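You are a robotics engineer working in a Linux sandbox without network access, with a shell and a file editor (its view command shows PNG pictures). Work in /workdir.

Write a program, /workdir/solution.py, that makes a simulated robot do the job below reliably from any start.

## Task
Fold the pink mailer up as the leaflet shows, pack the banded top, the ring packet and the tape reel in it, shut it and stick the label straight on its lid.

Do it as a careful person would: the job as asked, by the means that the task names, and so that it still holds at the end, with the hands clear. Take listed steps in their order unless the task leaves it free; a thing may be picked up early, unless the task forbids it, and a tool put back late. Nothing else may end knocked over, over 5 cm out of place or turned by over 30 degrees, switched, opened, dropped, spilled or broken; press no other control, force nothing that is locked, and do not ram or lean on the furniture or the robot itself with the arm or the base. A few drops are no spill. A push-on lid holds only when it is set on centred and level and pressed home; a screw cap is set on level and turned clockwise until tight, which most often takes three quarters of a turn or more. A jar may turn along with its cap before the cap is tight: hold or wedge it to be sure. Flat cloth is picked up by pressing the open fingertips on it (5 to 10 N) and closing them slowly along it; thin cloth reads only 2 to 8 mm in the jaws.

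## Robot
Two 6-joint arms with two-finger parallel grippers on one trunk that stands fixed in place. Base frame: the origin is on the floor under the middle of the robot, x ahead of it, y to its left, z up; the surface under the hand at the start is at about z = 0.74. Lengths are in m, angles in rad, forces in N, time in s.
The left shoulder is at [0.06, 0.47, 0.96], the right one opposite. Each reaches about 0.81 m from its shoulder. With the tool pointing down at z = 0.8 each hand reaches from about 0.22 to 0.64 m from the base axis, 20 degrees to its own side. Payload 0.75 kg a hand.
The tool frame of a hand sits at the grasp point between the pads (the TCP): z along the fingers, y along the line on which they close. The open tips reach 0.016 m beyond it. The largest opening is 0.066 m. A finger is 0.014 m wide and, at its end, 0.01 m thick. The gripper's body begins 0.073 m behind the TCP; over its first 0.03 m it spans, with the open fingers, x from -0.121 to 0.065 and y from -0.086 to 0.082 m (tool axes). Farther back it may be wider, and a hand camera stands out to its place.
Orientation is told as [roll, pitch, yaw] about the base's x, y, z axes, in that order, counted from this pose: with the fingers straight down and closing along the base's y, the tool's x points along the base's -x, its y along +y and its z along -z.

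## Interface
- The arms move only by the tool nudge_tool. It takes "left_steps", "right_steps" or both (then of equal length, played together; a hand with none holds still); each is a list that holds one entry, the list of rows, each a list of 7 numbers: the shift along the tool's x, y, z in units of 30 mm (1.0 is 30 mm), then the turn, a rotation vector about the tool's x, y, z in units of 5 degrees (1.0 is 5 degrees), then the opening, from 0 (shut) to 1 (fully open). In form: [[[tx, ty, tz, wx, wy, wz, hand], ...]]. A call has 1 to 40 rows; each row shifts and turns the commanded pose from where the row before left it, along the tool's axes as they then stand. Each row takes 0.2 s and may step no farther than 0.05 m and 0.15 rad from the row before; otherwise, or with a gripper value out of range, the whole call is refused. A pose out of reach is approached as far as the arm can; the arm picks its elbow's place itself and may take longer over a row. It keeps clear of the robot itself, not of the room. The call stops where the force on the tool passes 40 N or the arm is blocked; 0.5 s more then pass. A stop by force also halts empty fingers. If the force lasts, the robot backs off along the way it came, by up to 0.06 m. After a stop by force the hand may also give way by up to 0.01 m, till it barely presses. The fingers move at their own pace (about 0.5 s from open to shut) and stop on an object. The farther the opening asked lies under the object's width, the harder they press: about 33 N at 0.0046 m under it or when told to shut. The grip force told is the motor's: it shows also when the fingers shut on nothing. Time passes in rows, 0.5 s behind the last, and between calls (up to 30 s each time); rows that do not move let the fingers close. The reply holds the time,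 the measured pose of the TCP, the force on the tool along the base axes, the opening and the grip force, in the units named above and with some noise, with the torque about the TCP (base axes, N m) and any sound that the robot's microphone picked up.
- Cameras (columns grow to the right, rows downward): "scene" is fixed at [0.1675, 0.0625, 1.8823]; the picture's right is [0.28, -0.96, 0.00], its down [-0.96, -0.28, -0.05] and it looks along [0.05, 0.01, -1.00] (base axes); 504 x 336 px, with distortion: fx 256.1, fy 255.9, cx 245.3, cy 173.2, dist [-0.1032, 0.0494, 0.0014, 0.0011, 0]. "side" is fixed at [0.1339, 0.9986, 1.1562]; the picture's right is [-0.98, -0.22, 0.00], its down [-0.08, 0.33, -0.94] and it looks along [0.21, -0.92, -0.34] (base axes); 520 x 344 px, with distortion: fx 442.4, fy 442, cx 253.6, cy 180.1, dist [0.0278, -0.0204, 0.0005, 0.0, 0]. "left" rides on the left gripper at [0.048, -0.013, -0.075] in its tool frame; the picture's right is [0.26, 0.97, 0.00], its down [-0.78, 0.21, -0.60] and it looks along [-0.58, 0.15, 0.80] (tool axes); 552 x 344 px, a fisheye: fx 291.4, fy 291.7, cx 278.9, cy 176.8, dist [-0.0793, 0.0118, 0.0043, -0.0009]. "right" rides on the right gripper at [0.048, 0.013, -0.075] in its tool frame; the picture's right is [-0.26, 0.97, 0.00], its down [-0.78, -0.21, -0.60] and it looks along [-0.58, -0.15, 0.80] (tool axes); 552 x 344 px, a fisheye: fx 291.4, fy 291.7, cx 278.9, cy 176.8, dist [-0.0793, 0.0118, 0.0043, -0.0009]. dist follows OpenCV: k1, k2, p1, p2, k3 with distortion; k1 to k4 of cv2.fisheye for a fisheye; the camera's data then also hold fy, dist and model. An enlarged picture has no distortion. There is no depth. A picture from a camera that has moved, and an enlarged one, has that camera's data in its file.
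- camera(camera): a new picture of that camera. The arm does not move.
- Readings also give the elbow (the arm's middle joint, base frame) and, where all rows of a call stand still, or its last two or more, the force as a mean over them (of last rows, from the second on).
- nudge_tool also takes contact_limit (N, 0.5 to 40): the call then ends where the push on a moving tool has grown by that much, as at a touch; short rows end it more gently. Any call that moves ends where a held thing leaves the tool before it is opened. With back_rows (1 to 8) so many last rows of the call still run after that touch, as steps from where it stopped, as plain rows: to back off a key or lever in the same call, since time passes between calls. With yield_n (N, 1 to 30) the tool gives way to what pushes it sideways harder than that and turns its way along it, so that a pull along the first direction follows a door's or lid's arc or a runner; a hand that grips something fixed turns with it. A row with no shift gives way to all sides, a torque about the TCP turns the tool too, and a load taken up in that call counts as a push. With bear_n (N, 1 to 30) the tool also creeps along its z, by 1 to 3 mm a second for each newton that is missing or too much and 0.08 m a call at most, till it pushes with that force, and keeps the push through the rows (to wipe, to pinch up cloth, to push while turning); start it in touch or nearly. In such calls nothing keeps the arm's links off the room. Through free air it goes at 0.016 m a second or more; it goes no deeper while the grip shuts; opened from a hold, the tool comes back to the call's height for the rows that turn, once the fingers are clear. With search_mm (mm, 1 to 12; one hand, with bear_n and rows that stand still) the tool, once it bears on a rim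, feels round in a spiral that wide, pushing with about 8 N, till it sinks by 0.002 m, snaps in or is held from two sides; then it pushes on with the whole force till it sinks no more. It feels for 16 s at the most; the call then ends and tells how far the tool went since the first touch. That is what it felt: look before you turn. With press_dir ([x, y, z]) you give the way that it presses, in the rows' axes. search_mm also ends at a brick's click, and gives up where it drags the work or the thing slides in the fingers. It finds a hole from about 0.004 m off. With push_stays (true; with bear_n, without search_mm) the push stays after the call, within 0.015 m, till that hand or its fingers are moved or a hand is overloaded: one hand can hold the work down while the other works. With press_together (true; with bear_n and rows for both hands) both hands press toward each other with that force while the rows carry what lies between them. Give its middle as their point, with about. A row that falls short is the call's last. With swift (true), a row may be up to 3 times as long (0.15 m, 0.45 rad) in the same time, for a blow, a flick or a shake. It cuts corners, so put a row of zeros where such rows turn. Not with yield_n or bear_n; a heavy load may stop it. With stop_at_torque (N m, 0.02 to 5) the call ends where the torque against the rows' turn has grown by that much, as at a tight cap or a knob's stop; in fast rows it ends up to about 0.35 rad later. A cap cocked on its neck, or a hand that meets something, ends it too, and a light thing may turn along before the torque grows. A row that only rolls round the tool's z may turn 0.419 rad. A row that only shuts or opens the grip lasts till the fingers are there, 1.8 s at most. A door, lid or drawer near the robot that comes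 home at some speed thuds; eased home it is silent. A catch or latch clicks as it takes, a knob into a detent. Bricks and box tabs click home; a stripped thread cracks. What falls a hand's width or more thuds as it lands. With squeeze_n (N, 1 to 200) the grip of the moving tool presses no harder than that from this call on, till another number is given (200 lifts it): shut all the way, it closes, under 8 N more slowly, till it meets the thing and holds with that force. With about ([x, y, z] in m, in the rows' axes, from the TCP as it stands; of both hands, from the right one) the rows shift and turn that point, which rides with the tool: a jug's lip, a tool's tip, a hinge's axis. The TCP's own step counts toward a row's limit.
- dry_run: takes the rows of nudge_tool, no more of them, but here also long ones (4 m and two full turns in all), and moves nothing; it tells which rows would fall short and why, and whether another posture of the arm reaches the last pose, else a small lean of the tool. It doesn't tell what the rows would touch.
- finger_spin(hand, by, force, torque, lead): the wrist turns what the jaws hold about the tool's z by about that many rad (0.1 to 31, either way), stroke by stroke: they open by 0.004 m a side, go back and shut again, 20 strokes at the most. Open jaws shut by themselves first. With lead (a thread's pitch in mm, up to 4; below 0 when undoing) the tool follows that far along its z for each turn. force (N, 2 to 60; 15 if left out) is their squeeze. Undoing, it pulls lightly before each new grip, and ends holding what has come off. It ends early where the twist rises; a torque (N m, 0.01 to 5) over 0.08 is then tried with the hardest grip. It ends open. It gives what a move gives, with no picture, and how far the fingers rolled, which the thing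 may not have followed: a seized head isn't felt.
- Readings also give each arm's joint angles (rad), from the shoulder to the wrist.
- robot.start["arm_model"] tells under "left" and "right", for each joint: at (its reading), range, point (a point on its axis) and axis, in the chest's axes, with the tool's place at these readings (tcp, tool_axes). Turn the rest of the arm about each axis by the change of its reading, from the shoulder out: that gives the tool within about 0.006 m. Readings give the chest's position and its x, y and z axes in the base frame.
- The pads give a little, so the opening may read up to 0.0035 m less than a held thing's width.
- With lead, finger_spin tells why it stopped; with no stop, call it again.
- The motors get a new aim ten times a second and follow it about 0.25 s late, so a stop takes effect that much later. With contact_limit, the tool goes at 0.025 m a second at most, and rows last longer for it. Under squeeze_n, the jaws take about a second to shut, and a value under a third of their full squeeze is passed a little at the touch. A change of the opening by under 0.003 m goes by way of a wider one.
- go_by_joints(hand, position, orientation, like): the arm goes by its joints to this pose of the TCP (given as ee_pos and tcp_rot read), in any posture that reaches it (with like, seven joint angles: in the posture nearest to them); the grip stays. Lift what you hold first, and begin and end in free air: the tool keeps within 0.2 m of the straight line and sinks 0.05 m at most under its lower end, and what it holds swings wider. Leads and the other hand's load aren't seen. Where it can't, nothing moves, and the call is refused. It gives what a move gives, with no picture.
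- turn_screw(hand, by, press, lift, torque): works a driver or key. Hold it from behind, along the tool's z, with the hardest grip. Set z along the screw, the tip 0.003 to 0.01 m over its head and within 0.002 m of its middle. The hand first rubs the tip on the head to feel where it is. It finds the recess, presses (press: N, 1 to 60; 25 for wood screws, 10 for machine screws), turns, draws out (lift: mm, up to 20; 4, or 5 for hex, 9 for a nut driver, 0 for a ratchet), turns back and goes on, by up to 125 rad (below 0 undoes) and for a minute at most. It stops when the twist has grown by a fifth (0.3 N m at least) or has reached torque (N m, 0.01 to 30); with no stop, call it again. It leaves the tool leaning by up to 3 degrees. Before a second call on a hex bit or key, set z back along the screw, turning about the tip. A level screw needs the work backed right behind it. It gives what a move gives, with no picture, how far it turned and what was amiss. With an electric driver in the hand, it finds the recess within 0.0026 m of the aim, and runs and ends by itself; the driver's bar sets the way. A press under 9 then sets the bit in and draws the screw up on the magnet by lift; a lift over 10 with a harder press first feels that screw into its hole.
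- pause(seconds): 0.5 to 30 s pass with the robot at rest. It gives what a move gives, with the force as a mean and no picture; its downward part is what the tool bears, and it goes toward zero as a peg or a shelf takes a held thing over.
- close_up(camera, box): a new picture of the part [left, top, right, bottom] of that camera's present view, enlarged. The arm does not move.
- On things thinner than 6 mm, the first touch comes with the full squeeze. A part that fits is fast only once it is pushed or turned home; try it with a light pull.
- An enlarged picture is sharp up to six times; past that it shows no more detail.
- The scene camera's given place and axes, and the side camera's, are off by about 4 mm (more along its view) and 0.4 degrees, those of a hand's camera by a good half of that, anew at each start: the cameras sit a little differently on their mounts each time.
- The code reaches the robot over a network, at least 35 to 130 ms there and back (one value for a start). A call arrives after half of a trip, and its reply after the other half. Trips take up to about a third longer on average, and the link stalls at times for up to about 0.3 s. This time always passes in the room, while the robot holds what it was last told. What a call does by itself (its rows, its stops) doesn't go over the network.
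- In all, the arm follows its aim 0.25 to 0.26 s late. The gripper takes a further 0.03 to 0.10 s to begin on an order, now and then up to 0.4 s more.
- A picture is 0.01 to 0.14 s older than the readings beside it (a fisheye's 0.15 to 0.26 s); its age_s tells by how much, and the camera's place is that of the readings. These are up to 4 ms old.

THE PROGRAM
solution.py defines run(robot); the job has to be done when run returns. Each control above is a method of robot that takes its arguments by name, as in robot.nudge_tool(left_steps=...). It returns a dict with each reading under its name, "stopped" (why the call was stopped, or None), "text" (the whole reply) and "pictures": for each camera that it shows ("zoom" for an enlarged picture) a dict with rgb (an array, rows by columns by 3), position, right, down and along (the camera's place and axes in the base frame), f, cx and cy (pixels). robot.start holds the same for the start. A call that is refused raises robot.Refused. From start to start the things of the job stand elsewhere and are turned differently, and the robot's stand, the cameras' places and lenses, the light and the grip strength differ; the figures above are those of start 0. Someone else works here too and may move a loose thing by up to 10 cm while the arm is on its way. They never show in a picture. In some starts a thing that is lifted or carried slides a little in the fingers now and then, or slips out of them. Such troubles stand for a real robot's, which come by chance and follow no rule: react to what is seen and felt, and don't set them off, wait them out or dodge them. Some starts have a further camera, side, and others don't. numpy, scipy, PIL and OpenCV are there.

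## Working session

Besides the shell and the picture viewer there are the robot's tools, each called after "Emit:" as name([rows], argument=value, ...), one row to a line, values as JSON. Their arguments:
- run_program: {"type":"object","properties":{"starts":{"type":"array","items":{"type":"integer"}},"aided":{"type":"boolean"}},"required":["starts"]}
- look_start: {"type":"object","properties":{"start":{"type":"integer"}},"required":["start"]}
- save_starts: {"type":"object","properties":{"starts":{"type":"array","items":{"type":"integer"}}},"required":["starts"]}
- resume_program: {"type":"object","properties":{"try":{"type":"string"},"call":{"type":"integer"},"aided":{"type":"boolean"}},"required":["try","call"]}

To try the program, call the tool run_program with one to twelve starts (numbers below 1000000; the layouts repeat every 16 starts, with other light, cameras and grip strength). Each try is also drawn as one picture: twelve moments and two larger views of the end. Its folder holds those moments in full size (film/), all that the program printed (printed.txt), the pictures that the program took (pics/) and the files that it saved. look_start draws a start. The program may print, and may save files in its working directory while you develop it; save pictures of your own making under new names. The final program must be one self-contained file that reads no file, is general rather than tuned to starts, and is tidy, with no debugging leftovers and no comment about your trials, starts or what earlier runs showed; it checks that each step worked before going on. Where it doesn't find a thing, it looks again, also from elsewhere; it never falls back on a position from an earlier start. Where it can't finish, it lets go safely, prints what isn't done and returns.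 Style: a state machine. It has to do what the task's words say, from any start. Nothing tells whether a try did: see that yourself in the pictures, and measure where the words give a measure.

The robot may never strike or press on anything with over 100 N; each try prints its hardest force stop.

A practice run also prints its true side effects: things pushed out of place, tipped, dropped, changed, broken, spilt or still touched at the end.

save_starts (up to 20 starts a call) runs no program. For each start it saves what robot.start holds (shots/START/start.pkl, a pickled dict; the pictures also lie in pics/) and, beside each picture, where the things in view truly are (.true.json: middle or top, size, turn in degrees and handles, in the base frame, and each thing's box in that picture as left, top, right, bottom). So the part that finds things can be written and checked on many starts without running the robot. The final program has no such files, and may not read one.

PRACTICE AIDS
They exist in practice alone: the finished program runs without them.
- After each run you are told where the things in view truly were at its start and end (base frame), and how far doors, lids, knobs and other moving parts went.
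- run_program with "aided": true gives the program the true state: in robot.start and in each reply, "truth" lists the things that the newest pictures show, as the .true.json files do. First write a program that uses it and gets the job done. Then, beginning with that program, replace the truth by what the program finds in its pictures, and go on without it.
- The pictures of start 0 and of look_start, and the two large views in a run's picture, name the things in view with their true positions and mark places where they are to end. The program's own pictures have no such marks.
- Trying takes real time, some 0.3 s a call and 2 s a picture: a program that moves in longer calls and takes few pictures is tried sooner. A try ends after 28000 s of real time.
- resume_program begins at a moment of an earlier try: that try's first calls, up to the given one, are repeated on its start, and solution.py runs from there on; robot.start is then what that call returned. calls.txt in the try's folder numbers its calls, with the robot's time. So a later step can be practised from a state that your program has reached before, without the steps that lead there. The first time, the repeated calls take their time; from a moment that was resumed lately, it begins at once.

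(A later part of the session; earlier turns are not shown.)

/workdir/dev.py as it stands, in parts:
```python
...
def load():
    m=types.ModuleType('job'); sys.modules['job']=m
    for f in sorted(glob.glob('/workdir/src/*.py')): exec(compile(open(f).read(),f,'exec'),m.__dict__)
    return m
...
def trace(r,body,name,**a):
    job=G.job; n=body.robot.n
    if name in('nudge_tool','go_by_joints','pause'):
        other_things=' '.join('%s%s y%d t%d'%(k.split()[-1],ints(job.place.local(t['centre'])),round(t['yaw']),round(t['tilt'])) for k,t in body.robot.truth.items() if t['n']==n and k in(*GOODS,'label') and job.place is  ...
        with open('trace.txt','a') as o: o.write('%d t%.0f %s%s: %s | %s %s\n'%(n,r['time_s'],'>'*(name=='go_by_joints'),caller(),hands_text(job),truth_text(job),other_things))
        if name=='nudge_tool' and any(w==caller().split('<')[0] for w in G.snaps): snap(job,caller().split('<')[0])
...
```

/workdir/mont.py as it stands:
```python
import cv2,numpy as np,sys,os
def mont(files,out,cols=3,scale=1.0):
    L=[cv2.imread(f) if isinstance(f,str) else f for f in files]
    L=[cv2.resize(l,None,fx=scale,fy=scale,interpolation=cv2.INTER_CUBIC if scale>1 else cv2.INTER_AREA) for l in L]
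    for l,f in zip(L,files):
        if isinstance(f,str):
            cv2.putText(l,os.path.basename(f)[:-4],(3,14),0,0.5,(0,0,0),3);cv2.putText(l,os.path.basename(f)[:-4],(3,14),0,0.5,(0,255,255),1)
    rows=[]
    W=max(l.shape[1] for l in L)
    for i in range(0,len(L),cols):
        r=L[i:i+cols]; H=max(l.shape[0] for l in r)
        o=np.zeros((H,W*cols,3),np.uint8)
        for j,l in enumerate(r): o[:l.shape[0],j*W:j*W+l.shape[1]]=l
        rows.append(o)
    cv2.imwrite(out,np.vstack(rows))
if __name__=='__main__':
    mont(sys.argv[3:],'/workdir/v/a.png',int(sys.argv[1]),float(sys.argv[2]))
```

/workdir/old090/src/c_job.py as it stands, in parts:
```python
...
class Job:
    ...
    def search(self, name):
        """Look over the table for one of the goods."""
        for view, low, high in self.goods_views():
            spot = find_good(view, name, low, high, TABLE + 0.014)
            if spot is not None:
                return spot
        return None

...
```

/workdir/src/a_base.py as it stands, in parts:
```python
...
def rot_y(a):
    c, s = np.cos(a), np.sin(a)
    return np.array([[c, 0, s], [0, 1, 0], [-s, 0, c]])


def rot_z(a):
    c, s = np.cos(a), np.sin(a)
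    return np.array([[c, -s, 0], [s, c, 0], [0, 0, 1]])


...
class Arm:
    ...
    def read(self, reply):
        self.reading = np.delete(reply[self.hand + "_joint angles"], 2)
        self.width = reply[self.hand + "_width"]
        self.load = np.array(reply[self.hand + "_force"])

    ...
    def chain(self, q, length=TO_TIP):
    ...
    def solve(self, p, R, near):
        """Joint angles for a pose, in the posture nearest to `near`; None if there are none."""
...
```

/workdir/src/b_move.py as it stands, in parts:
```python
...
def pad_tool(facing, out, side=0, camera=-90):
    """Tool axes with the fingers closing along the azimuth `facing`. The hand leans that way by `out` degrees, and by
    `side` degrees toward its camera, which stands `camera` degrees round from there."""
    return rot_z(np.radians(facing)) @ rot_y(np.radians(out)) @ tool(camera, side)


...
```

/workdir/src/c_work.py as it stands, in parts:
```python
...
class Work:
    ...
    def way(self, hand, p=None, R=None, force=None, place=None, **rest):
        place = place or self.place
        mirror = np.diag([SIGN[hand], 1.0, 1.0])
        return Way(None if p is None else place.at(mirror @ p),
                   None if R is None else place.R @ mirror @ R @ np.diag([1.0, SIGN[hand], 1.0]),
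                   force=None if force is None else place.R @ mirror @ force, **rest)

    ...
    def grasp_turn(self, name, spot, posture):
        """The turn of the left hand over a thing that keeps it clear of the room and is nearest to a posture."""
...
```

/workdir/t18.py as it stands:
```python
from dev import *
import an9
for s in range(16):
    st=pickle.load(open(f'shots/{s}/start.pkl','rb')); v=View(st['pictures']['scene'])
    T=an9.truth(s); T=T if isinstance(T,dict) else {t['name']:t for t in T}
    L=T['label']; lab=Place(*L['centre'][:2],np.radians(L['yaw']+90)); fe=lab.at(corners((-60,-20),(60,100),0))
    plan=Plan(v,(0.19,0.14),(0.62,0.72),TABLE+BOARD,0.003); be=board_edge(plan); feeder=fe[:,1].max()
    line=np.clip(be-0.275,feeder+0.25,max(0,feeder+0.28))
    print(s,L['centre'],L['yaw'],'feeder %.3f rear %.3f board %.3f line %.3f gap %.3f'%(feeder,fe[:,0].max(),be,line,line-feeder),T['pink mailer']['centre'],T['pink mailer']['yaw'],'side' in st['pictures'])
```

```bash
cd /workdir; cat > t21.py <<'E'
from dev import *
import sys
n,t,q,state,job=pickle.load(open('runs/095_start32/ck354_pack.pkl','rb'))
arm=job.arms['left']
rel=job.way('left',vec(0,6,41),pad_tool(0,0,-12,90)); post=arm.solve(rel.p,rel.R,CAMERA_AHEAD); print(post)
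for spot in (vec(.251,.37,0),vec(.263,.293,0),vec(.275,.341,0),vec(.309,.486,0),vec(0.25,0.47,0)):
    yaw,q=job.grasp_turn('tape reel',spot,post)
    R=rot_z(yaw)@DOWN
    for tilt,h in ((20,.2),(0,.2)):
        T=R@rot_y(np.radians(tilt)); p=vec(*spot[:2],TABLE+h)-T@vec(.048,0,-.091)
        qq=arm.solve(p,T,q); j=arm.chain(qq)[2]
        print(spot,round(np.degrees(yaw)),tilt,qq,'elbow',j[2],'wrist',j[3],'bracket',p+T@vec(-.121,0,-.136))
E
python t21.py; python t18.py 2>/dev/null | head -n 20
```

```text
[ 1.025  0.719  1.392 -0.225  0.935 -1.977]
[0.251 0.37  0.   ] 180 20 [ 0.769 -0.4    2.787 -0.473  0.549 -1.992] elbow [0.016 0.513 1.259] wrist [0.163 0.37  1.041] bracket [0.077 0.37  0.924]
[0.251 0.37  0.   ] 180 0 [ 0.61  -0.368  2.653 -0.     0.856 -2.532] elbow [0.017 0.5   1.261] wrist [0.203 0.37  1.065] bracket [0.082 0.37  0.985]
[0.263 0.293 0.   ] 195 20 [ 1.036 -0.093  2.503 -0.533  0.706 -1.438] elbow [0.076 0.443 1.264] wrist [0.178 0.27  1.041] bracket [0.095 0.248 0.924]
[0.263 0.293 0.   ] 195 0 [ 0.88  -0.123  2.425 -0.     0.84  -2.   ] elbow [0.074 0.453 1.265] wrist [0.217 0.281 1.065] bracket [0.1   0.249 0.985]
[0.275 0.341 0.   ] 210 20 [ 0.893 -0.123  2.538 -0.524  0.742 -1.332] elbow [0.074 0.452 1.265] wrist [0.199 0.297 1.041] bracket [0.124 0.254 0.924]
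[0.275 0.341 0.   ] 210 0 [ 0.723 -0.169  2.474 -0.     0.837 -1.895] elbow [0.066 0.464 1.266] wrist [0.233 0.317 1.065] bracket [0.129 0.257 0.985]
[0.309 0.486 0.   ] 255 20 [ 0.294 -0.079  2.488 -0.492  0.808 -1.181] elbow [0.094 0.459 1.264] wrist [0.286 0.401 1.041] bracket [0.264 0.318 0.924]
[0.309 0.486 0.   ] 255 0 [ 0.127 -0.146  2.449 -0.     0.838 -1.706] elbow [0.075 0.468 1.265] wrist [0.297 0.44  1.065] bracket [0.265 0.323 0.985]
[0.25 0.47 0.  ] 210 20 [ 0.366 -0.499  2.85  -0.475  0.619 -1.886] elbow [-0.025  0.502  1.252] wrist [0.174 0.426 1.041] bracket [0.099 0.383 0.924]
[0.25 0.47 0.  ] 210 0 [ 0.159 -0.468  2.724 -0.     0.886 -2.459] elbow [-0.021  0.483  1.255] wrist [0.208 0.446 1.065] bracket [0.104 0.385 0.985]
0 [0.276, -0.337, 0.815] -91.0 feeder -0.277 rear 0.377 board 0.317 line 0.003 gap 0.280 [0.26, 0.005, 0.741] -114.0 True
1 [0.329, -0.308, 0.815] -92.0 feeder -0.247 rear 0.431 board 0.362 line 0.033 gap 0.280 [0.307, 0.043, 0.741] -75.0 True
2 [0.274, -0.375, 0.815] -90.0 feeder -0.315 rear 0.374 board 0.260 line -0.015 gap 0.300 [0.247, -0.004, 0.741] -64.0 True
3 [0.324, -0.325, 0.815] -90.0 feeder -0.265 rear 0.424 board 0.293 line 0.015 gap 0.280 [0.327, -0.014, 0.741] -125.0 True
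4 [0.328, -0.437, 0.815] -89.0 feeder -0.375 rear 0.429 board 0.242 line -0.033 gap 0.342 [0.295, -0.067, 0.741] -112.0 True
5 [0.325, -0.325, 0.815] -90.0 feeder -0.265 rear 0.425 board 0.287 line 0.012 gap 0.277 [0.334, 0.048, 0.741] -101.0 True
6 [0.325, -0.375, 0.815] -90.0 feeder -0.315 rear 0.425 board 0.266 line -0.009 gap 0.306 [0.382, -0.034, 0.741] -126.0 True
7 [0.275, -0.375, 0.815] -90.0 feeder -0.315 rear 0.375 board 0.257 line -0.018 gap 0.297 [0.33, -0.059, 0.741] -112.0 True
8 [0.326, -0.347, 0.815] -88.0 feeder -0.284 rear 0.428 board 0.281 line 0.000 gap 0.284 [0.299, 0.013, 0.741] -63.0 True
9 [0.375, -0.325, 0.815] -90.0 feeder -0.265 rear 0.475 board 0.350 line 0.015 gap 0.280 [0.355, 0.087, 0.741] -82.0 True
10 [0.274, -0.325, 0.815] -90.0 feeder -0.265 rear 0.374 board 0.308 line 0.015 gap 0.280 [0.326, 0.057, 0.741] -69.0 True
11 [0.325, -0.364, 0.815] -91.0 feeder -0.304 rear 0.426 board 0.245 line -0.030 gap 0.274 [0.348, -0.078, 0.741] -119.0 True
12 [0.274, -0.325, 0.815] -90.0 feeder -0.265 rear 0.374 board 0.290 line 0.015 gap 0.280 [0.313, -0.024, 0.741] -114.0 True
13 [0.274, -0.425, 0.815] -90.0 feeder -0.365 rear 0.374 board 0.257 line -0.018 gap 0.347 [0.296, -0.115, 0.741] -110.0 True
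14 [0.325, -0.275, 0.815] -90.0 feeder -0.215 rear 0.425 board 0.347 line 0.065 gap 0.280 [0.318, 0.046, 0.741] -69.0 True
15 [0.374, -0.275, 0.815] -90.0 feeder -0.215 rear 0.474 board 0.341 line 0.065 gap 0.280 [0.36, 0.106, 0.741] -61.0 True
```

```bash
cd /workdir; F='s/label.*//; s/ *| box/ |/'; echo "## 47"; awk '$1>=226 && $1<=262' runs/095_start47/trace.txt | sed 's/L[BF]E[-0-9]* //g; s/L[IOT][0-9][0-9]* //g; s/L([^)]*) e([^)]*) F([^)]*) w[0-9]* //' | sed "$F" | cut -c1-170; sed -n '/raise_side right/,$p' runs/095_start47/notes.txt | head -n 14 | cut -c1-170;  echo "## 43";  awk '$1>=236 && $1<=252' runs/095_start43/trace.txt | sed 's/L[BF]E[-0-9]* //g; s/L[IOT][0-9][0-9]* //g; s/L([^)]*) e([^)]*) F([^)]*) w[0-9]* //' | sed "$F" | cut -c1-170; ls runs/095_start47/s*
```

```text
## 47
226 t502 pinch_flap<raise_side: R(182,-20,57) e(-2,2,4) F(-6,6,0) w2 | F82 RI28 RO5 RT27 |(2,3,4) y-0.3 t1 
227 t507 stand_flap<raise_side: R(84,-21,133) e(0,1,0) F(14,-7,-1) w2 | RFE88 RT3 |(2,3,5) y-0.3 t2 
228 t510 stand_flap<raise_side: R(153,-22,110) e(-1,0,0) F(-8,7,-3) w33 | F82 RI11 RO41 RT10 |(1,3,4) y-0.3 t1 
229 t511 stand_flap<raise_side: R(177,-21,157) e(-1,0,2) F(-8,4,-2) w33 | B81 F82 RI11 |(1,3,3) y-0.3 t1 
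230 t513 >park<hold: | B81 F82 |(1,3,3) y-0.3 t1 
232 t516 >fly_die<roll_flap: R(239,-40,221) e(-282,21,-71) F(-1,1,3) w33 | B81 F82 |(3,4,3) y-0.7 t1 
233 t518 roll_flap<roll_side: R(215,-43,80) e(0,0,0) F(0,2,2) w66 | F82 RI11 RT10 |(3,4,3) y-0.7 t1 
234 t524 roll_flap<roll_side: R(64,-15,22) e(-1,1,2) F(-2,0,3) w38 | RBE94 RFE92 RI67 RO90 RT85 |(1,4,1) y0.3 t0 
235 t526 roll_flap<roll_side: R(79,-15,24) e(-1,1,-1) F(-20,10,-4) w9 | RBE89 RFE89 RI111 RO90 RT69 |(2,4,2) y-0.7 t0 
236 t529 roll_flap<roll_side: R(79,-16,23) e(-3,0,3) F(-8,4,6) w10 | RBE89 RFE89 RI108 RO90 RT71 |(2,4,1) y-0.7 t0 
237 t531 roll_flap<roll_side: R(74,-16,22) e(0,0,0) F(12,-7,2) w23 | RBE89 RFE89 RI109 RO90 RT70 |(3,3,2) y-0.7 t0 
238 t533 roll_flap<roll_side: R(78,-16,101) e(-1,0,1) F(-4,1,-3) w33 | RFE89 RI109 RO90 RT69 |(3,3,2) y-0.7 t0 
239 t538 roll_flap<roll_side: R(74,-18,75) e(-1,-2,-2) F(12,-5,26) w0 | RBE90 RFE90 RI109 RO90 RT70 |(3,3,1) y-0.7 t0 
240 t540 roll_flap<roll_side: R(78,-16,101) e(-1,0,1) F(-16,8,-2) w33 | RFE88 RI65 RT44 |(3,3,1) y-0.7 t0 
241 t543 roll_flap<roll_side: R(66,-16,75) e(-14,0,50) F(1,-1,4) w34 | RBE114 RFE112 RI51 RO55 RT65 |(1,4,1) y-0.7 t0 
245 t545 withdraw<let_go: R(65,-16,76) e(-1,0,1) F(-6,3,2) w46 | RBE80 RFE88 RI60 RO41 RT59 |(1,4,1) y-0.7 t0 
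246 t548 withdraw<let_go: R(70,-25,163) e(1,0,-2) F(-1,-1,-5) w46 | F84 RI54 |(1,4,1) y-0.7 t0 
247 t549 withdraw<let_go: R(70,-26,210) e(0,-1,-5) F(15,-7,-3) w46 | B82 F84 |(1,4,1) y-0.7 t0 
248 t552 >park<let_go: | B82 F84 |(1,4,1) y-0.7 t0 
249 t553 withdraw<let_go: | B82 F84 |(1,2,2) y0.3 t0 
250 t556 withdraw<let_go: | B82 F84 |(1,2,1) y0.3 t0 
251 t557 withdraw<let_go: | B82 F84 |(1,2,1) y0.3 t0 
252 t559 >park<let_go:  | |(1,2,1) y0.3 t0 
256 t563 >pin<hold: | B82 F84 |(2,3,1) y0.0 t0 
257 t565 pin<hold: | B82 F84 |(2,3,1) y0.0 t0 
258 t567 pin<hold: | B82 F84 |(2,3,2) y0.0 t1 
== [211] t472 raise_side right
  [212] look (0,0,0) 0.96 B81 || LBE89 LFE89 LI99 LO90 LT81 | box(2,2,1) y-0.0 t0
  [216] look (0,0,0) 0.98 B81 || B80 F82 LBE90 LFE89 LI99 LO90 LT81 | box(1,2,2) y-0.3 t0
  [231] look (0,1,0) 0.97 B81 RO43 || B81 F82 LBE89 LFE89 LI98 LO90 LT81 | box(3,4,3) y-0.7 t1
== [231] t513 roll_side right
  [241] STOP roll_flap<roll_side stopped in row 9 (right hand): the force on the tool passed its limit at 40 N (the readings are from after the stop); the commanded pose 
  [241] TROUBLE Trouble('stopped in row 9 (right hand): the force on the tool passed its limit at 40 N (the readings are from after the stop); the commanded pose is now t
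      L(-75,-12,80) e(0,0,0) F(-1,-3,5) w48 R(66,-16,75) e(0,0,0) F(1,-1,4) w34 | LBE90 LFE91 LI98 LO90 LT81 RBE114 RFE112 RI51 RO55 RT65 | box(1,4,1) y-0.7 t0
== [252] t559 roll_side right
  [253] look (-1,1,0) 0.61 B82 || LBE89 LFE89 LI98 LO90 LT81 | box(2,3,1) y0.0 t0
  [255] look (3,2,0) 0.59 B82 || LBE89 LFE89 LI98 LO90 LT81 | box(2,3,1) y0.0 t0
  [259] look (0,1,0) 0.46 B82 || B82 F84 LBE89 LFE89 LI98 LO90 LT81 | box(3,2,3) y-0.5 t1
  [261] look (0,1,0) 0.44 B82 || B82 F84 LBE89 LFE89 LI98 LO90 LT81 | box(3,2,3) y-0.5 t1
  [261] TROUBLE Trouble('the mailer does not look as it should') look:156<hold:206<roll_side:156
## 43
236 t508 pinch_flap<raise_side: R(164,-19,67) e(2,3,-1) F(-2,4,-4) w53 | RFE92 RI19 RO13 RT23 |(-3,-2,1) y0.4 t0 
237 t511 pinch_flap<raise_side: R(185,-21,52) e(1,1,-1) F(0,0,2) w2 | F84 RI29 RT30 |(2,-3,4) y-0.6 t2 
238 t515 stand_flap<raise_side: R(85,-20,132) e(1,2,-1) F(11,-6,-1) w2 | RFE92 RT3 |(2,-3,5) y-0.6 t3 
239 t518 stand_flap<raise_side: R(152,-21,110) e(-1,1,0) F(-6,6,-3) w33 | RI9 RO42 RT10 |(2,-3,4) y-0.6 t2 
240 t520 stand_flap<raise_side: R(178,-23,153) e(0,-1,-2) F(-3,4,-3) w33 | B83 F83 RI9 |(2,-3,4) y-0.6 t2 
241 t521 >park<hold: | B83 F83 |(2,-3,4) y-0.6 t2 
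243 t524 >fly_die<roll_flap: R(239,-40,221) e(-212,9,-71) F(0,1,4) w33 | B83 F83 |(5,-3,4) y-0.2 t1 
244 t526 roll_flap<roll_side: R(215,-43,81) e(0,0,1) F(-1,2,3) w66 | F83 RI9 RT10 |(5,-3,3) y-0.2 t1 
245 t532 roll_flap<roll_side: R(67,-15,19) e(1,1,-1) F(1,-2,3) w38 | RBE91 RFE91 RI61 RO89 RT92 |(0,-1,1) y0.8 t0 
246 t535 roll_flap<roll_side: R(80,-15,24) e(0,1,-1) F(-14,7,-8) w9 | RBE89 RFE89 RI110 RO90 RT70 |(1,-1,2) y-0.2 t0 
247 t538 roll_flap<roll_side: R(80,-17,15) e(-2,-1,-5) F(-7,2,11) w10 | RBE89 RFE89 RI96 RO90 RT84 |(1,-1,1) y-0.2 t0 
248 t540 roll_flap<roll_side: R(74,-14,21) e(0,2,-1) F(3,-2,3) w23 | RBE90 RFE90 RI96 RO90 RT83 |(1,-1,1) y-0.2 t0 
249 t542 roll_flap<roll_side: R(78,-14,104) e(-2,2,4) F(0,0,-4) w33 | RFE89 RI96 RT83 |(1,-1,1) y-0.2 t0 
250 t545 >park<hands_off: | B83 F83 |(1,-1,1) y-0.2 t0 
251 t546 unpin<hands_off: | B83 F83 |(2,-3,1) y-0.4 t0 
252 t549 unpin<hands_off: | B83 F83 |(2,-3,1) y-0.4 t0 
runs/095_start47/s242_trouble_scene.png
runs/095_start47/s244_trouble_side.png
runs/095_start47/s262_trouble_scene.png
runs/095_start47/s263_trouble_side.png
runs/095_start47/s277_trouble_scene.png
runs/095_start47/s278_trouble_side.png
runs/095_start47/s293_trouble_scene.png
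runs/095_start47/s294_trouble_side.png
runs/095_start47/s299_end_scene.png
runs/095_start47/s300_end_side.png
runs/095_start47/solution.py
```

```bash
cd /workdir; cat > t22.py <<'E'
import glob,re,sys
for d in sorted(glob.glob(sys.argv[1])):
    try: L=open(d+'/trace.txt').read().split('\n'); notes=open(d+'/notes.txt').read()
    except: continue
    clicks=[int(x) for x in re.findall(r'\[(\d+)\].*heard.*click',notes)]
    out=None
    for l in L:
        if '>fly_die<roll_flap' in l:
            if out: print(out)
            out=d[5:]+' '; k=0; BF=re.findall(r' ([BF]\d+)',l); out+=''.join(BF)
        elif out and ' roll_flap' in l:
            k+=1
            if k==1: h='L' if re.search(r'L\(-2',l) else 'R'; out+=' '+h; continue
            m=re.search(h+r'\((-?\d+),(-?\d+),(-?\d+)\) e\(\S+\) F\((-?\d+),(-?\d+),(-?\d+)\) w(\d+)',l)
            g=lambda n:(re.search(' '+h+n+r'(\d+)',l) or [0,'?'])[1]
            if k in(2,3,4,6,7,8) or k>8: out+=' |%s%s w%s Fz%s %s/%s/%s'%('*'*(int(l.split()[0]) in clicks),abs(int(m[1])),m[3],m[6],g('O'),g('T'),g('I'))
    if out: print(out[:330])
E
python t22.py 'runs/095*'; python t22.py 'runs/094*' | cut -c1-200
```

```text
095_start32 B82F84 L |65 w22 Fz4 90/83/70 |80 w22 Fz-1 90/69/111 |81 w14 Fz12 90/79/101 |79 w100 Fz-5 90/78/101 |*75 w75 Fz27 90/84/95 |79 w99 Fz-2 90/84/96
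095_start32 B83F83 R |67 w19 Fz5 90/90/64 |80 w22 Fz-10 90/69/111 |*80 w12 Fz10 90/83/98 |77 w103 Fz-5 90/82/97
095_start33 B80F84 L |66 w18 Fz4 89/78/75 |78 w22 Fz-10 90/70/110 |79 w12 Fz9 90/71/109 |80 w101 Fz-5 ?/42/64 |72 w77 Fz24 50/38/80 |79 w100 Fz-4 50/40/64 |73 w72 Fz6 50/68/49
095_start33 B75F83 L |69 w21 Fz5 38/88/8 |86 w28 Fz0 36/105/? |96 w11 Fz17 19/115/? |79 w100 Fz-5 14/80/7 |83 w52 Fz2 14/80/7 |77 w102 Fz-3 14/80/7 |70 w30 Fz0 14/80/7 |72 w18 Fz17 14/80/7 |73 w22 Fz3 14/80/7 |78 w101 Fz-5 14/?/7 |77 w68 Fz21 14/80/7 |78 w99 Fz-2 14/?/7 |72 w30 Fz-2 15/80/7 |75 w16 Fz12 15/80/7 |74 w21 Fz3 15/80/7 |81 w99 Fz-4 15/?/7 |78 w69 Fz20 15/80/7 |79 w99 Fz-4 15/?/7
095_start33 B67F60 L |60 w31 Fz20 48/101/15 |82 w37 Fz7 36/94/24 |83 w16 Fz17 27/88/32 |78 w102 Fz-5 16/?/7 |75 w67 Fz24 16/?/7 |78 w101 Fz-3 16/?/7 |83 w28 Fz-1 16/80/7 |83 w19 Fz20 16/80/7 |75 w19 Fz2 16/?/7 |79 w99 Fz-5 16/?/7 |75 w68 Fz25 16/?/7 |80 w100 Fz-2 16/?/7 |82 w27 Fz-1 16/80/7 |82 w18 Fz18 16/80/7 |73 w19 Fz3 16/?/
095_start35 B84F84 L |67 w19 Fz3 90/92/63 |79 w24 Fz-8 90/70/110 |*80 w12 Fz11 90/84/96 |79 w102 Fz-5 90/83/96
095_start35 B84F84 R |65 w20 Fz3 90/93/60 |78 w22 Fz-9 90/70/110 |*78 w16 Fz12 90/82/99 |79 w102 Fz-4 90/81/98
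095_start36 B83F84 L |66 w21 Fz3 90/87/66 |79 w23 Fz-7 90/70/110 |*81 w18 Fz10 90/80/100 |79 w101 Fz-4 90/80/100
095_start36 B82F83 R |65 w21 Fz4 90/87/65 |78 w24 Fz-8 90/69/111 |*81 w11 Fz8 90/84/96 |77 w104 Fz-5 90/83/96
095_start37 B77F83 L |66 w19 Fz4 90/91/63 |80 w21 Fz-9 90/69/111 |*81 w12 Fz9 90/81/100 |78 w101 Fz-5 90/80/100
095_start37 B73F83 R |68 w35 Fz-3 88/78/58 |70 w24 Fz5 91/88/63 |84 w25 Fz-7 90/70/110 |78 w23 Fz2 90/80/99 |79 w106 Fz-4 90/80/100
095_start39 B82F84 L |68 w17 Fz2 89/86/70 |79 w21 Fz-8 90/70/110 |80 w16 Fz10 90/80/101 |78 w101 Fz-5 90/79/101 |*74 w75 Fz23 90/86/93 |78 w101 Fz-2 90/86/93
095_start39 B82F84 R |67 w19 Fz4 90/88/64 |81 w23 Fz-8 90/69/111 |*81 w14 Fz11 90/83/98 |78 w102 Fz-4 90/82/98
095_start40 B85F84 L |67 w18 Fz3 90/92/61 |80 w21 Fz-9 90/69/111 |*80 w14 Fz11 90/81/99 |78 w101 Fz-4 90/80/99
095_start40 B84F84 R |67 w17 Fz3 90/92/62 |80 w21 Fz-10 90/69/111 |*81 w13 Fz10 90/82/98 |77 w103 Fz-5 90/82/98
095_start41 B82F82 L |66 w22 Fz3 90/82/69 |79 w23 Fz-8 90/68/112 |80 w13 Fz9 90/79/101 |79 w102 Fz-5 90/78/101 |*75 w74 Fz23 90/84/96 |79 w100 Fz-2 90/83/96
095_start41 B81F81 R |68 w16 Fz3 90/84/71 |80 w21 Fz-8 90/69/111 |*81 w13 Fz9 90/80/100 |77 w101 Fz-5 90/79/100
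095_start43 B84F84 L |66 w17 Fz2 90/90/64 |79 w20 Fz-7 90/70/110 |*80 w16 Fz10 90/81/100 |78 w101 Fz-3 90/80/99
095_start43 B83F83 R |67 w19 Fz3 89/92/61 |80 w24 Fz-8 90/70/110 |*80 w15 Fz11 90/84/96 |78 w104 Fz-4 ?/83/96
095_start46 B84F83 L |67 w18 Fz4 90/91/62 |80 w23 Fz-8 90/70/110 |*81 w14 Fz10 90/83/98 |79 w101 Fz-4 90/82/98
095_start47 B81F83 L |66 w21 Fz5 90/81/71 |80 w24 Fz-7 90/70/110 |81 w14 Fz12 90/79/101 |77 w102 Fz-5 90/78/102 |*75 w74 Fz21 90/82/97 |79 w102 Fz-3 90/82/97
095_start47 B81F82 R |64 w22 Fz3 90/85/67 |79 w24 Fz-4 90/69/111 |79 w23 Fz6 90/71/108 |78 w101 Fz-3 90/69/109 |74 w75 Fz26 90/70/109 |78 w101 Fz-2 ?/44/65 |66 w75 Fz4 55/65/51
094_start22 B85F82 L |67 w21 Fz4 90/88/64 |81 w22 Fz-8 90/70/110 |*81 w15 Fz10 90/81/99 |76 w103 Fz-5 90/80/99
094_start22 B84F82 R |65 w19 Fz4 90/89/66 |80 w20 Fz-10 90/69/111 |*80 w14 Fz11 90/81/100 |78 w102 Fz-5 90/80/99
094_start25 B81F85 L |67 w20 Fz3 90/76/78 |79 w23 Fz-7 90/69/111 |81 w11 Fz8 90/75/105 |80 w22 Fz-1 90/73/107 |81 w11 Fz10 90/75/105 |74 w20 Fz2 90/74/105 |80 w23 Fz-2 90/74/107 |81 w11 Fz10 90/75/105
094_start25 B80F84 L |68 w19 Fz2 90/74/105 |79 w23 Fz-1 90/73/107 |81 w9 Fz8 90/76/104 |80 w22 Fz-1 90/74/106 |81 w9 Fz9 90/77/103 |74 w20 Fz2 90/76/103 |80 w21 Fz-1 90/75/105 |82 w10 Fz9 90/78/103 |7
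094_start25 B80F84 L |67 w18 Fz2 90/77/103 |80 w21 Fz-2 90/76/105 |81 w11 Fz9 90/78/102 |80 w21 Fz-3 90/76/104 |81 w13 Fz8 90/78/102 |74 w21 Fz2 90/77/102 |81 w22 Fz-2 90/76/104 |82 w10 Fz9 90/79/101 
094_start25 B80F84 L |67 w19 Fz3 90/80/100 |79 w21 Fz-2 90/80/100 |81 w11 Fz8 90/80/101 |80 w21 Fz-3 90/78/102 |81 w12 Fz8 90/78/102 |75 w20 Fz2 90/78/102 |80 w22 Fz-3 90/78/103 |82 w11 Fz8 90/79/102 
094_start26 B82F81 L |67 w20 Fz3 91/84/68 |80 w22 Fz-7 90/70/110 |*82 w12 Fz10 90/81/100 |78 w101 Fz-5 90/80/100
094_start26 B81F81 R |65 w20 Fz4 91/85/68 |80 w21 Fz-3 90/70/110 |*80 w15 Fz12 90/81/99 |79 w101 Fz-5 90/80/99
```

```bash
cd /workdir; cat > t23.py <<'E'
import glob,re,sys
for d in sorted(glob.glob(sys.argv[1])):
    L=open(d+'/trace.txt').read().split('\n'); out=[]; last=None; B=F='?'; on=False
    for l in L:
        if not l: continue
        fn=l.split()[2].strip('>:').split('<')[0]
        if 'erect' in l: on=True
        if 'pick' in l and on: break
        b=re.search(r' B(\d+)',l); f=re.search(r' F(\d+)',l)
        B=b[1] if b else B; F=f[1] if f else F
        if on and (B,F)!=last: out.append('%s:%s %s/%s'%(l.split()[0],fn[:7],B,F))
        last=(B,F)
    print(d[5:],'; '.join(out)[:900])
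E
python t23.py 'runs/095_start[34][2367]'; python t23.py 'runs/095_start41'
```

```text
095_start32 181:erect 93/68; 182:erect 84/68; 185:erect 84/93; 186:erect 84/84; 199:park 82/84; 210:park 81/83; 268:withdra 82/83; 293:stand_f 83/83
095_start33 238:erect 84/70; 241:erect 84/92; 242:erect 84/84; 255:park 80/84; 259:roll_fl 80/83; 272:park 75/83; 286:roll_fl 75/56; 290:roll_fl 75/69; 293:roll_fl 75/50; 294:roll_fl 75/36; 295:roll_fl 75/50; 296:roll_fl 75/61; 297:roll_fl 75/55; 298:roll_fl 75/61; 299:roll_fl 75/53; 300:roll_fl 75/38; 301:roll_fl 75/57; 302:roll_fl 75/60; 303:roll_fl 75/57; 304:roll_fl 75/60; 308:withdra 67/60; 329:roll_fl 67/50; 330:roll_fl 67/40; 331:roll_fl 67/53; 332:roll_fl 67/60; 333:roll_fl 67/57; 334:roll_fl 67/60; 335:roll_fl 67/62; 336:roll_fl 67/60; 337:roll_fl 67/57; 338:roll_fl 67/60; 339:roll_fl 67/56; 340:roll_fl 67/60; 341:roll_fl 67/64; 342:roll_fl 67/62; 343:roll_fl 67/60; 345:roll_fl 67/58; 346:roll_fl 67/60; 350:withdra 71/60
095_start36 174:erect 93/69; 175:erect 85/69; 178:erect 85/93; 179:erect 85/84; 191:stand_f 83/84; 196:roll_fl 83/83; 201:park 82/83; 234:withdra 81/83; 268:stand_f 82/83
095_start37 179:erect 78/67; 182:erect 78/93; 183:erect 78/83; 196:park 77/83; 205:park 73/83; 248:park 73/82; 266:erect 74/82; 311:erect 74/83
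095_start43 182:erect 93/68; 183:erect 86/68; 186:erect 86/93; 187:erect 86/84; 199:stand_f 84/84; 209:park 83/84; 240:stand_f 83/83
095_start46 190:erect 93/67; 191:erect 84/67; 194:erect 84/93; 195:erect 84/83; 217:park 83/83
095_start47 172:erect 93/67; 173:erect 85/67; 176:erect 85/93; 177:erect 85/83; 190:park 81/83; 194:roll_fl 81/82; 201:park 80/82; 229:stand_f 81/82; 246:withdra 81/84; 247:withdra 82/84
095_start41 175:erect 93/69; 176:erect 84/69; 179:erect 84/93; 180:erect 84/82; 192:stand_f 82/82; 197:roll_fl 82/81; 204:park 81/81
```

```bash
cd /workdir; awk '$1>=252 && $1<=280' runs/095_start37/trace.txt | sed 's/[LR][BF]E[-0-9]* //g; s/[LR][IOT][0-9][0-9]* //g; s/label.*//' | cut -c1-190; sed -n '/roll_side right/,$p' runs/095_start37/notes.txt | head -n 22 | cut -c1-150
```

```text
254 t543 >pin<hold: L(-103,-16,172) e(272,57,-113) F(-3,-4,2) w48 | B73 F82 | box(-6,-10,1) y0.7 t0 
255 t545 pin<hold: L(-75,-17,90) e(0,-3,0) F(-4,-4,3) w48 | B73 F82 | box(-6,-10,1) y0.7 t0 
256 t546 pin<hold: L(-74,-16,90) e(1,-2,0) F(-3,-5,2) w48 | B73 F82 | box(-6,-10,1) y0.7 t0 
257 t546 pin<hold: L(-75,-13,89) e(0,1,-1) F(-3,-6,4) w48 | B73 F82 | box(-6,-10,1) y0.7 t0 
258 t548 pin<hold: L(-76,-13,80) e(-1,1,0) F(-2,-1,19) w48 | B73 F82 | box(-6,-10,3) y0.7 t1 
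260 t551 >look_aside<erect_walls: L(-75,-13,80) e(0,2,0) F(0,-1,19) w48 R(184,-1,240) e(-280,57,-51) F(4,-6,-1) w33 | B73 F82 | box(-6,-11,3) y0.9 t1 top(-329,74,17) y-83 t0 packet(-345,-2,1
261 t552 look_aside<erect_walls: L(-75,-13,80) e(0,2,0) F(-1,-1,18) w48 R(183,0,241) e(-1,1,1) F(1,-2,0) w66 | B73 F82 | box(-6,-12,2) y0.9 t1 top(-329,74,17) y-83 t0 packet(-345,-2,17) y-95
263 t554 >erect<erect_walls: L(-74,-10,80) e(0,1,0) F(0,-1,18) w48 R(213,114,167) e(28,111,-74) F(3,-8,1) w66 | B73 F82 | box(-6,-8,2) y0.9 t1 
264 t557 erect<erect_walls: L(-74,-10,80) e(0,1,0) F(0,-1,18) w48 R(86,102,79) e(0,-1,-3) F(5,-8,3) w0 | | box(-6,-8,2) y0.9 t0 
265 t560 erect<erect_walls: L(-75,-10,80) e(0,1,0) F(-2,-1,19) w48 R(96,64,91) e(10,12,0) F(-2,11,-5) w0 | RW16 | box(-3,-14,4) y-4.1 t1 
266 t563 erect<erect_walls: L(-75,-9,80) e(-1,2,0) F(0,1,20) w48 R(209,92,169) e(-2,1,-1) F(-4,9,-3) w0 | B74 F82 | box(-3,-15,3) y-4.1 t1 
267 t565 >look_aside<erect_walls: L(-75,-9,80) e(-1,2,0) F(1,1,20) w47 R(180,2,237) e(-31,-90,67) F(-5,8,0) w0 | B74 F82 | box(-3,-15,3) y-4.1 t1 top(-329,78,17) y-83 t0 packet(-345,2,17) y-
268 t566 look_aside<erect_walls: L(-75,-9,80) e(0,2,0) F(0,1,20) w47 R(180,1,237) e(0,0,0) F(-5,6,0) w66 | B74 F82 | box(-3,-15,3) y-4.1 t1 top(-329,78,17) y-83 t0 packet(-345,2,17) y-95 t0 
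270 t568 >erect<erect_walls: L(-75,-3,80) e(0,2,0) F(0,0,20) w48 R(212,111,168) e(32,103,-69) F(2,-7,1) w66 | B74 F82 | box(-3,-8,3) y-4.1 t1 
271 t571 erect<erect_walls: L(-74,-4,80) e(0,1,0) F(1,1,20) w48 R(86,100,82) e(0,-1,-1) F(5,-8,3) w0 | F82 | box(-3,-8,3) y-4.1 t1 
272 t574 erect<erect_walls: L(-74,-4,80) e(0,1,0) F(0,0,20) w48 R(93,61,90) e(7,8,-1) F(-4,9,-6) w0 | Lid3 RW11 | box(0,-15,3) y-9.1 t1 
273 t577 erect<erect_walls: L(-74,-4,80) e(0,1,0) F(0,0,20) w48 R(212,91,169) e(1,0,0) F(-3,9,-3) w0 | B74 F82 | box(0,-16,3) y-9.1 t1 
274 t579 >look_aside<erect_walls: L(-75,-4,79) e(0,1,-1) F(0,0,19) w48 R(180,2,236) e(-31,-89,67) F(-5,7,0) w0 | B74 F82 | box(0,-16,3) y-9.1 t1 top(-329,84,17) y-83 t0 packet(-345,8,17) y-9
275 t580 look_aside<erect_walls: L(-75,-4,79) e(0,1,-1) F(0,1,20) w48 R(181,2,236) e(1,0,0) F(-3,4,-2) w66 | B74 F82 | box(0,-16,3) y-9.1 t1 top(-329,84,17) y-83 t0 packet(-345,8,17) y-95 t0
277 t582 >erect<erect_walls: L(-75,4,79) e(0,1,-1) F(0,0,20) w48 R(212,110,167) e(33,100,-69) F(2,-8,1) w66 | B74 F82 | box(0,-9,3) y-9.1 t1 
278 t585 erect<erect_walls: L(-74,4,80) e(0,1,0) F(0,0,19) w48 R(85,99,83) e(-1,-1,0) F(5,-7,3) w0 | B74 | box(0,-9,3) y-9.1 t1 
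279 t587 erect<erect_walls: L(-74,4,80) e(0,1,0) F(0,0,21) w48 R(91,60,92) e(5,7,1) F(-3,10,-5) w0 | Lid4 RW8 | box(2,-14,3) y-13.1 t1 
280 t591 erect<erect_walls: L(-74,4,80) e(0,1,0) F(1,-1,20) w48 R(211,91,171) e(0,0,1) F(-2,9,-3) w0 | B74 F82 | box(2,-14,3) y-13.1 t1 
== [239] t510 roll_side right
  [242] STOP roll_flap<roll_side stopped in row 23 (right hand): the held thing left the tool; the commanded pose is now the measured one
  [245] roll_flap<roll_side heard: click
== [247] t531 shift 0.03
  [252] look (-2,-7,-1) 0.98 B75 || LBE89 LFE89 LI100 LO90 LT80 | box(-6,-10,1) y0.7 t0
== [252] t540 erect_walls right side
  [253] look (0,0,0) 0.97 B75 || LBE89 LFE89 LI100 LO90 LT80 | box(-6,-10,1) y0.7 t0
  [259] look (1,1,0) 0.95 B75 || B73 F82 LBE89 LFE89 LI92 LO90 LT87 RT80 | box(-6,-11,3) y0.9 t1
  [262] ASIDE (-4,0,0) 0.97 B74 F82 || B73 F82 LBE89 LFE89 LI92 LO90 LT87 RT80 | box(-6,-8,2) y1.1 t1
  [269] ASIDE (-6,-3,-5) 0.98 B75 F81 || B74 F82 LBE89 LFE89 LI91 LO90 LT88 RT80 | box(-5,-9,3) y1.0 t1
  [276] ASIDE (-8,-6,-10) 0.95 B75 F81 || B74 F82 LBE89 LFE89 LI91 LO90 LT89 | box(-4,-10,3) y1.3 t1
  [280] TROUBLE Trouble('the long walls do not stay upright') erect_walls:139
      L(-74,4,80) e(0,1,0) F(1,-1,20) w48 R(211,91,171) e(0,0,1) F(-2,9,-3) w0 | B74 F82 LBE89 LFE89 LI90 LO90 LT89 RBE89 RT80 | box(2,-14,3) y-13.1 t
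== [291] t606 erect_walls right side
  [292] look (-5,-6,-12) 0.97 B75 || LBE89 LFE89 LI90 LO90 LT89 | box(-4,-10,1) y0.0 t0
  [297] look (0,-1,0) 0.96 B75 || B74 F82 LBE89 LFE89 LI90 LO90 LT89 RT80 | box(-5,-10,1) y0.0 t0
  [300] ASIDE (-3,0,-1) 0.95 B74 F83 || B74 F82 LBE89 LFE89 LI90 LO90 LT89 RT80 | box(-5,-8,1) y0.7 t0
  [307] ASIDE (-4,-1,-4) 0.96 B75 F83 || B74 F82 LBE89 LFE89 LI90 LO90 LT90 RT80 | box(-3,-8,2) y0.9 t0
  [314] ASIDE (-5,-2,-7) 0.96 B75 F82 || B74 F83 LBE89 LFE89 LI90 LO90 LT90 RW3 | box(-3,-9,2) y1.4 t0
  [318] TROUBLE Trouble('the long walls do not stay upright') erect_walls:139
      L(-77,-3,79) e(1,0,-1) F(0,1,21) w48 R(211,92,169) e(0,0,-1) F(-3,6,-4) w0 | B74 F83 LBE89 LFE89 LI89 LO90 LT90 RBE89 RW3 RT80 | box(0,-15,2) y-
== [328] t672 erect_walls right side
```

```bash
cd /workdir; awk '$1>=158 && $1<=206' runs/095_start37/trace.txt | sed 's/top(.*//; s/label.*//; s/R(1[34][0-9],[^)]*) e([^)]*) F([^)]*) w66//' | cut -c1-170 | grep -v "park\|>" ; sed -n '/erect_walls left/,/raise_side/p' runs/095_start37/notes.txt | cut -c1-150; python mont.py 2 0.9 runs/095_start37/s281_trouble_scene.png $(ls runs/095_start37/s28*side.png 2>/dev/null | head -n 1)
```

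```text
158 t338 pin<hold:  | B64 F69 RBE82 RFE88 | box(-7,-6,1) y1.0 t0 
161 t343 push_ear<fold_ears: L(-112,79,7) e(1,-1,0) F(-3,-7,4) w0  | LI8 LT12 RBE82 RFE88 | box(-6,-7,1) y0.9 t0 
162 t348 push_ear<fold_ears: L(-71,26,27) e(-1,1,0) F(-7,-5,3) w0  | B77 LBE122 LT12 RBE82 RFE88 RO5 | box(-6,-8,8) y0.9 t5 
163 t350 push_ear<fold_ears: L(-152,34,46) e(0,0,-2) F(3,6,-6) w0  | LBE64 LI8 LT12 RBE82 RFE88 | box(-6,-8,2) y0.9 t0 
164 t353 push_ear<fold_ears: L(-115,-81,7) e(-2,-3,-1) F(-3,-2,5) w0  | F69 LI8 LT12 RBE82 RFE88 | box(-6,-8,2) y0.9 t0 
165 t356 push_ear<fold_ears: L(-69,-29,25) e(6,-7,0) F(-8,-4,3) w0  | F81 LBE64 LFE138 LT12 RBE82 RFE88 RO4 | box(-6,-7,7) y0.9 t4 
166 t358 push_ear<fold_ears: L(-147,-31,48) e(0,0,1) F(3,4,-6) w0  | LBE64 LFE73 LI8 LT12 RBE82 RFE88 | box(-6,-7,1) y0.9 t0 
167 t360 spread_ears<fold_ears: L(-121,0,22) e(1,0,0) F(-4,-3,4) w41  | LBE64 LFE73 LI8 LT12 RBE82 RFE88 | box(-6,-7,1) y0.9 t0 
168 t362 spread_ears<fold_ears: L(-49,0,20) e(3,0,2) F(-8,-5,4) w41  | B68 F72 LBE141 LFE149 RBE82 RFE88 | box(-7,-7,2) y0.9 t0 
169 t366 spread_ears<fold_ears: L(-47,0,20) e(5,0,2) F(-5,-2,3) w54  | B64 F66 LBE147 LFE158 RBE82 RFE88 | box(-7,-7,2) y0.9 t0 
170 t369 spread_ears<fold_ears: L(-168,-18,101) e(2,2,1) F(3,6,-5) w36  | LBE81 LFE88 LI8 LT12 RBE82 RFE88 | box(-7,-7,1) y0.9 t0 
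174 t375 look_aside<erect_walls: L(-184,-1,240) e(0,1,0) F(-2,-7,-1) w66  | B63 F67 RBE82 RFE88 | box(-6,-6,1) y0.8 t0 
177 t380 erect<erect_walls: L(-82,122,75) e(4,1,3) F(-5,-12,4) w0  | B63 LBE81 RBE82 RFE88 | box(-6,-7,1) y0.8 t0 
178 t383 erect<erect_walls: L(-88,53,91) e(-2,0,0) F(3,12,-6) w0  | LBE81 LFE88 LW4 RBE82 RFE88 | box(-6,-7,2) y0.8 t0 
179 t386 erect<erect_walls: L(-214,91,168) e(-3,0,-1) F(1,10,-3) w0  | B78 F67 LI8 RBE82 RFE88 | box(-6,-7,1) y0.8 t0 
181 t391 erect<erect_walls: L(-35,-100,50) e(0,1,-1) F(-5,-3,3) w0  | F67 LBE81 LFE88 RBE82 RFE88 | box(-6,-7,1) y0.8 t0 
182 t393 erect<erect_walls: L(-34,-58,63) e(1,-3,0) F(-6,-7,1) w0  | B78 F93 LBE81 LFE88 RBE82 RFE88 | box(-6,-7,2) y0.8 t1 
183 t396 erect<erect_walls: L(-96,-81,169) e(-1,-1,-2) F(6,6,-1) w0  | B78 F83 LFE88 RBE82 RFE88 | box(-6,-7,1) y0.8 t0 
185 t399 look_aside<erect_walls: L(-182,-1,232) e(1,1,3) F(1,1,-3) w66  | B78 F83 RBE82 RFE88 | box(-6,-7,1) y0.8 t0 
190 t405 pinch_flap<raise_side: L(-211,-23,14) e(0,-1,0) F(1,2,4) w53  | LFE88 LI8 LT12 RBE82 RFE88 | box(-6,-6,1) y0.8 t0 
191 t408 pinch_flap<raise_side: L(-164,-21,67) e(-2,1,-1) F(3,6,-4) w53  | LBE81 LFE88 LI19 LO9 LT28 RBE82 RFE88 | box(-6,-6,2) y0.8 t0 
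192 t415 pinch_flap<raise_side: L(-181,-23,56) e(3,-1,2) F(4,1,2) w8  | LBE81 LFE88 LI18 LO6 LT24 RBE82 RFE88 RO5 | box(-6,-7,8) y0.8 t5 
193 t420 stand_flap<raise_side: L(-86,-23,133) e(-2,-1,0) F(-9,-7,0) w2  | LFE88 LO79 LT6 RBE82 RFE88 RO7 | box(-7,-6,12) y0.8 t7 
194 t422 stand_flap<raise_side: L(-153,-22,109) e(0,0,-1) F(5,7,-2) w33  | LFE88 LI10 LO41 LT14 RBE82 RFE88 | box(-7,-6,2) y0.8 t0 
195 t424 stand_flap<raise_side: L(-178,-24,151) e(0,-2,-3) F(3,2,-4) w33  | LI10 LO37 LT14 RBE82 RFE88 | box(-7,-6,1) y0.8 t0 
199 t430 roll_flap<roll_side: L(-214,-42,82) e(0,1,2) F(0,1,2) w66  | LFE88 LI10 LO37 LT14 RBE82 RFE88 | box(-6,-6,1) y0.5 t0 
200 t436 roll_flap<roll_side: L(-66,-17,19) e(-1,-1,-1) F(-1,-3,4) w38  | F83 LBE89 LFE90 LI63 LO90 LT91 RFE88 | box(-6,-6,1) y0.5 t0 
201 t438 roll_flap<roll_side: L(-80,-17,21) e(0,-1,-4) F(8,4,-9) w9  | LBE90 LFE89 LI111 LO90 LT69 RBE82 RFE88 | box(-6,-7,3) y0.5 t0 
202 t441 roll_flap<roll_side: L(-81,-21,12) e(1,-5,-8) F(8,5,9) w9  | LBE89 LFE89 LI100 LO90 LT81 RBE82 RFE88 | box(-7,-8,2) y1.5 t0 
203 t444 roll_flap<roll_side: L(-74,-16,23) e(0,0,1) F(-7,-5,1) w23  | LBE89 LFE89 LI100 LO90 LT80 RBE82 RFE88 | box(-7,-8,2) y1.5 t0 
204 t445 roll_flap<roll_side: L(-78,-16,101) e(1,0,1) F(0,0,-5) w33  | LBE89 LFE89 LI100 LO90 LT80 RBE82 RFE88 | box(-7,-8,2) y1.5 t0 
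206 t449 unpin<hands_off:  | B73 F83 RBE82 RFE88 | box(-7,-7,1) y1.3 t0 
== [170] t369 erect_walls left flap
  [172] look (0,1,0) 0.98 B65 F67 || B63 F67 RBE82 RFE88 | box(-6,-6,1) y0.8 t0
  [175] ASIDE (1,-1,0) 0.96 B64 F66 || B63 F67 RBE82 RFE88 | box(-8,-7,1) y1.0 t0
  [186] ASIDE (0,-2,0) 0.85 B80 F83 || B78 F83 RBE82 RFE88 | box(-8,-7,1) y0.6 t0
== [186] t399 raise_side left
```

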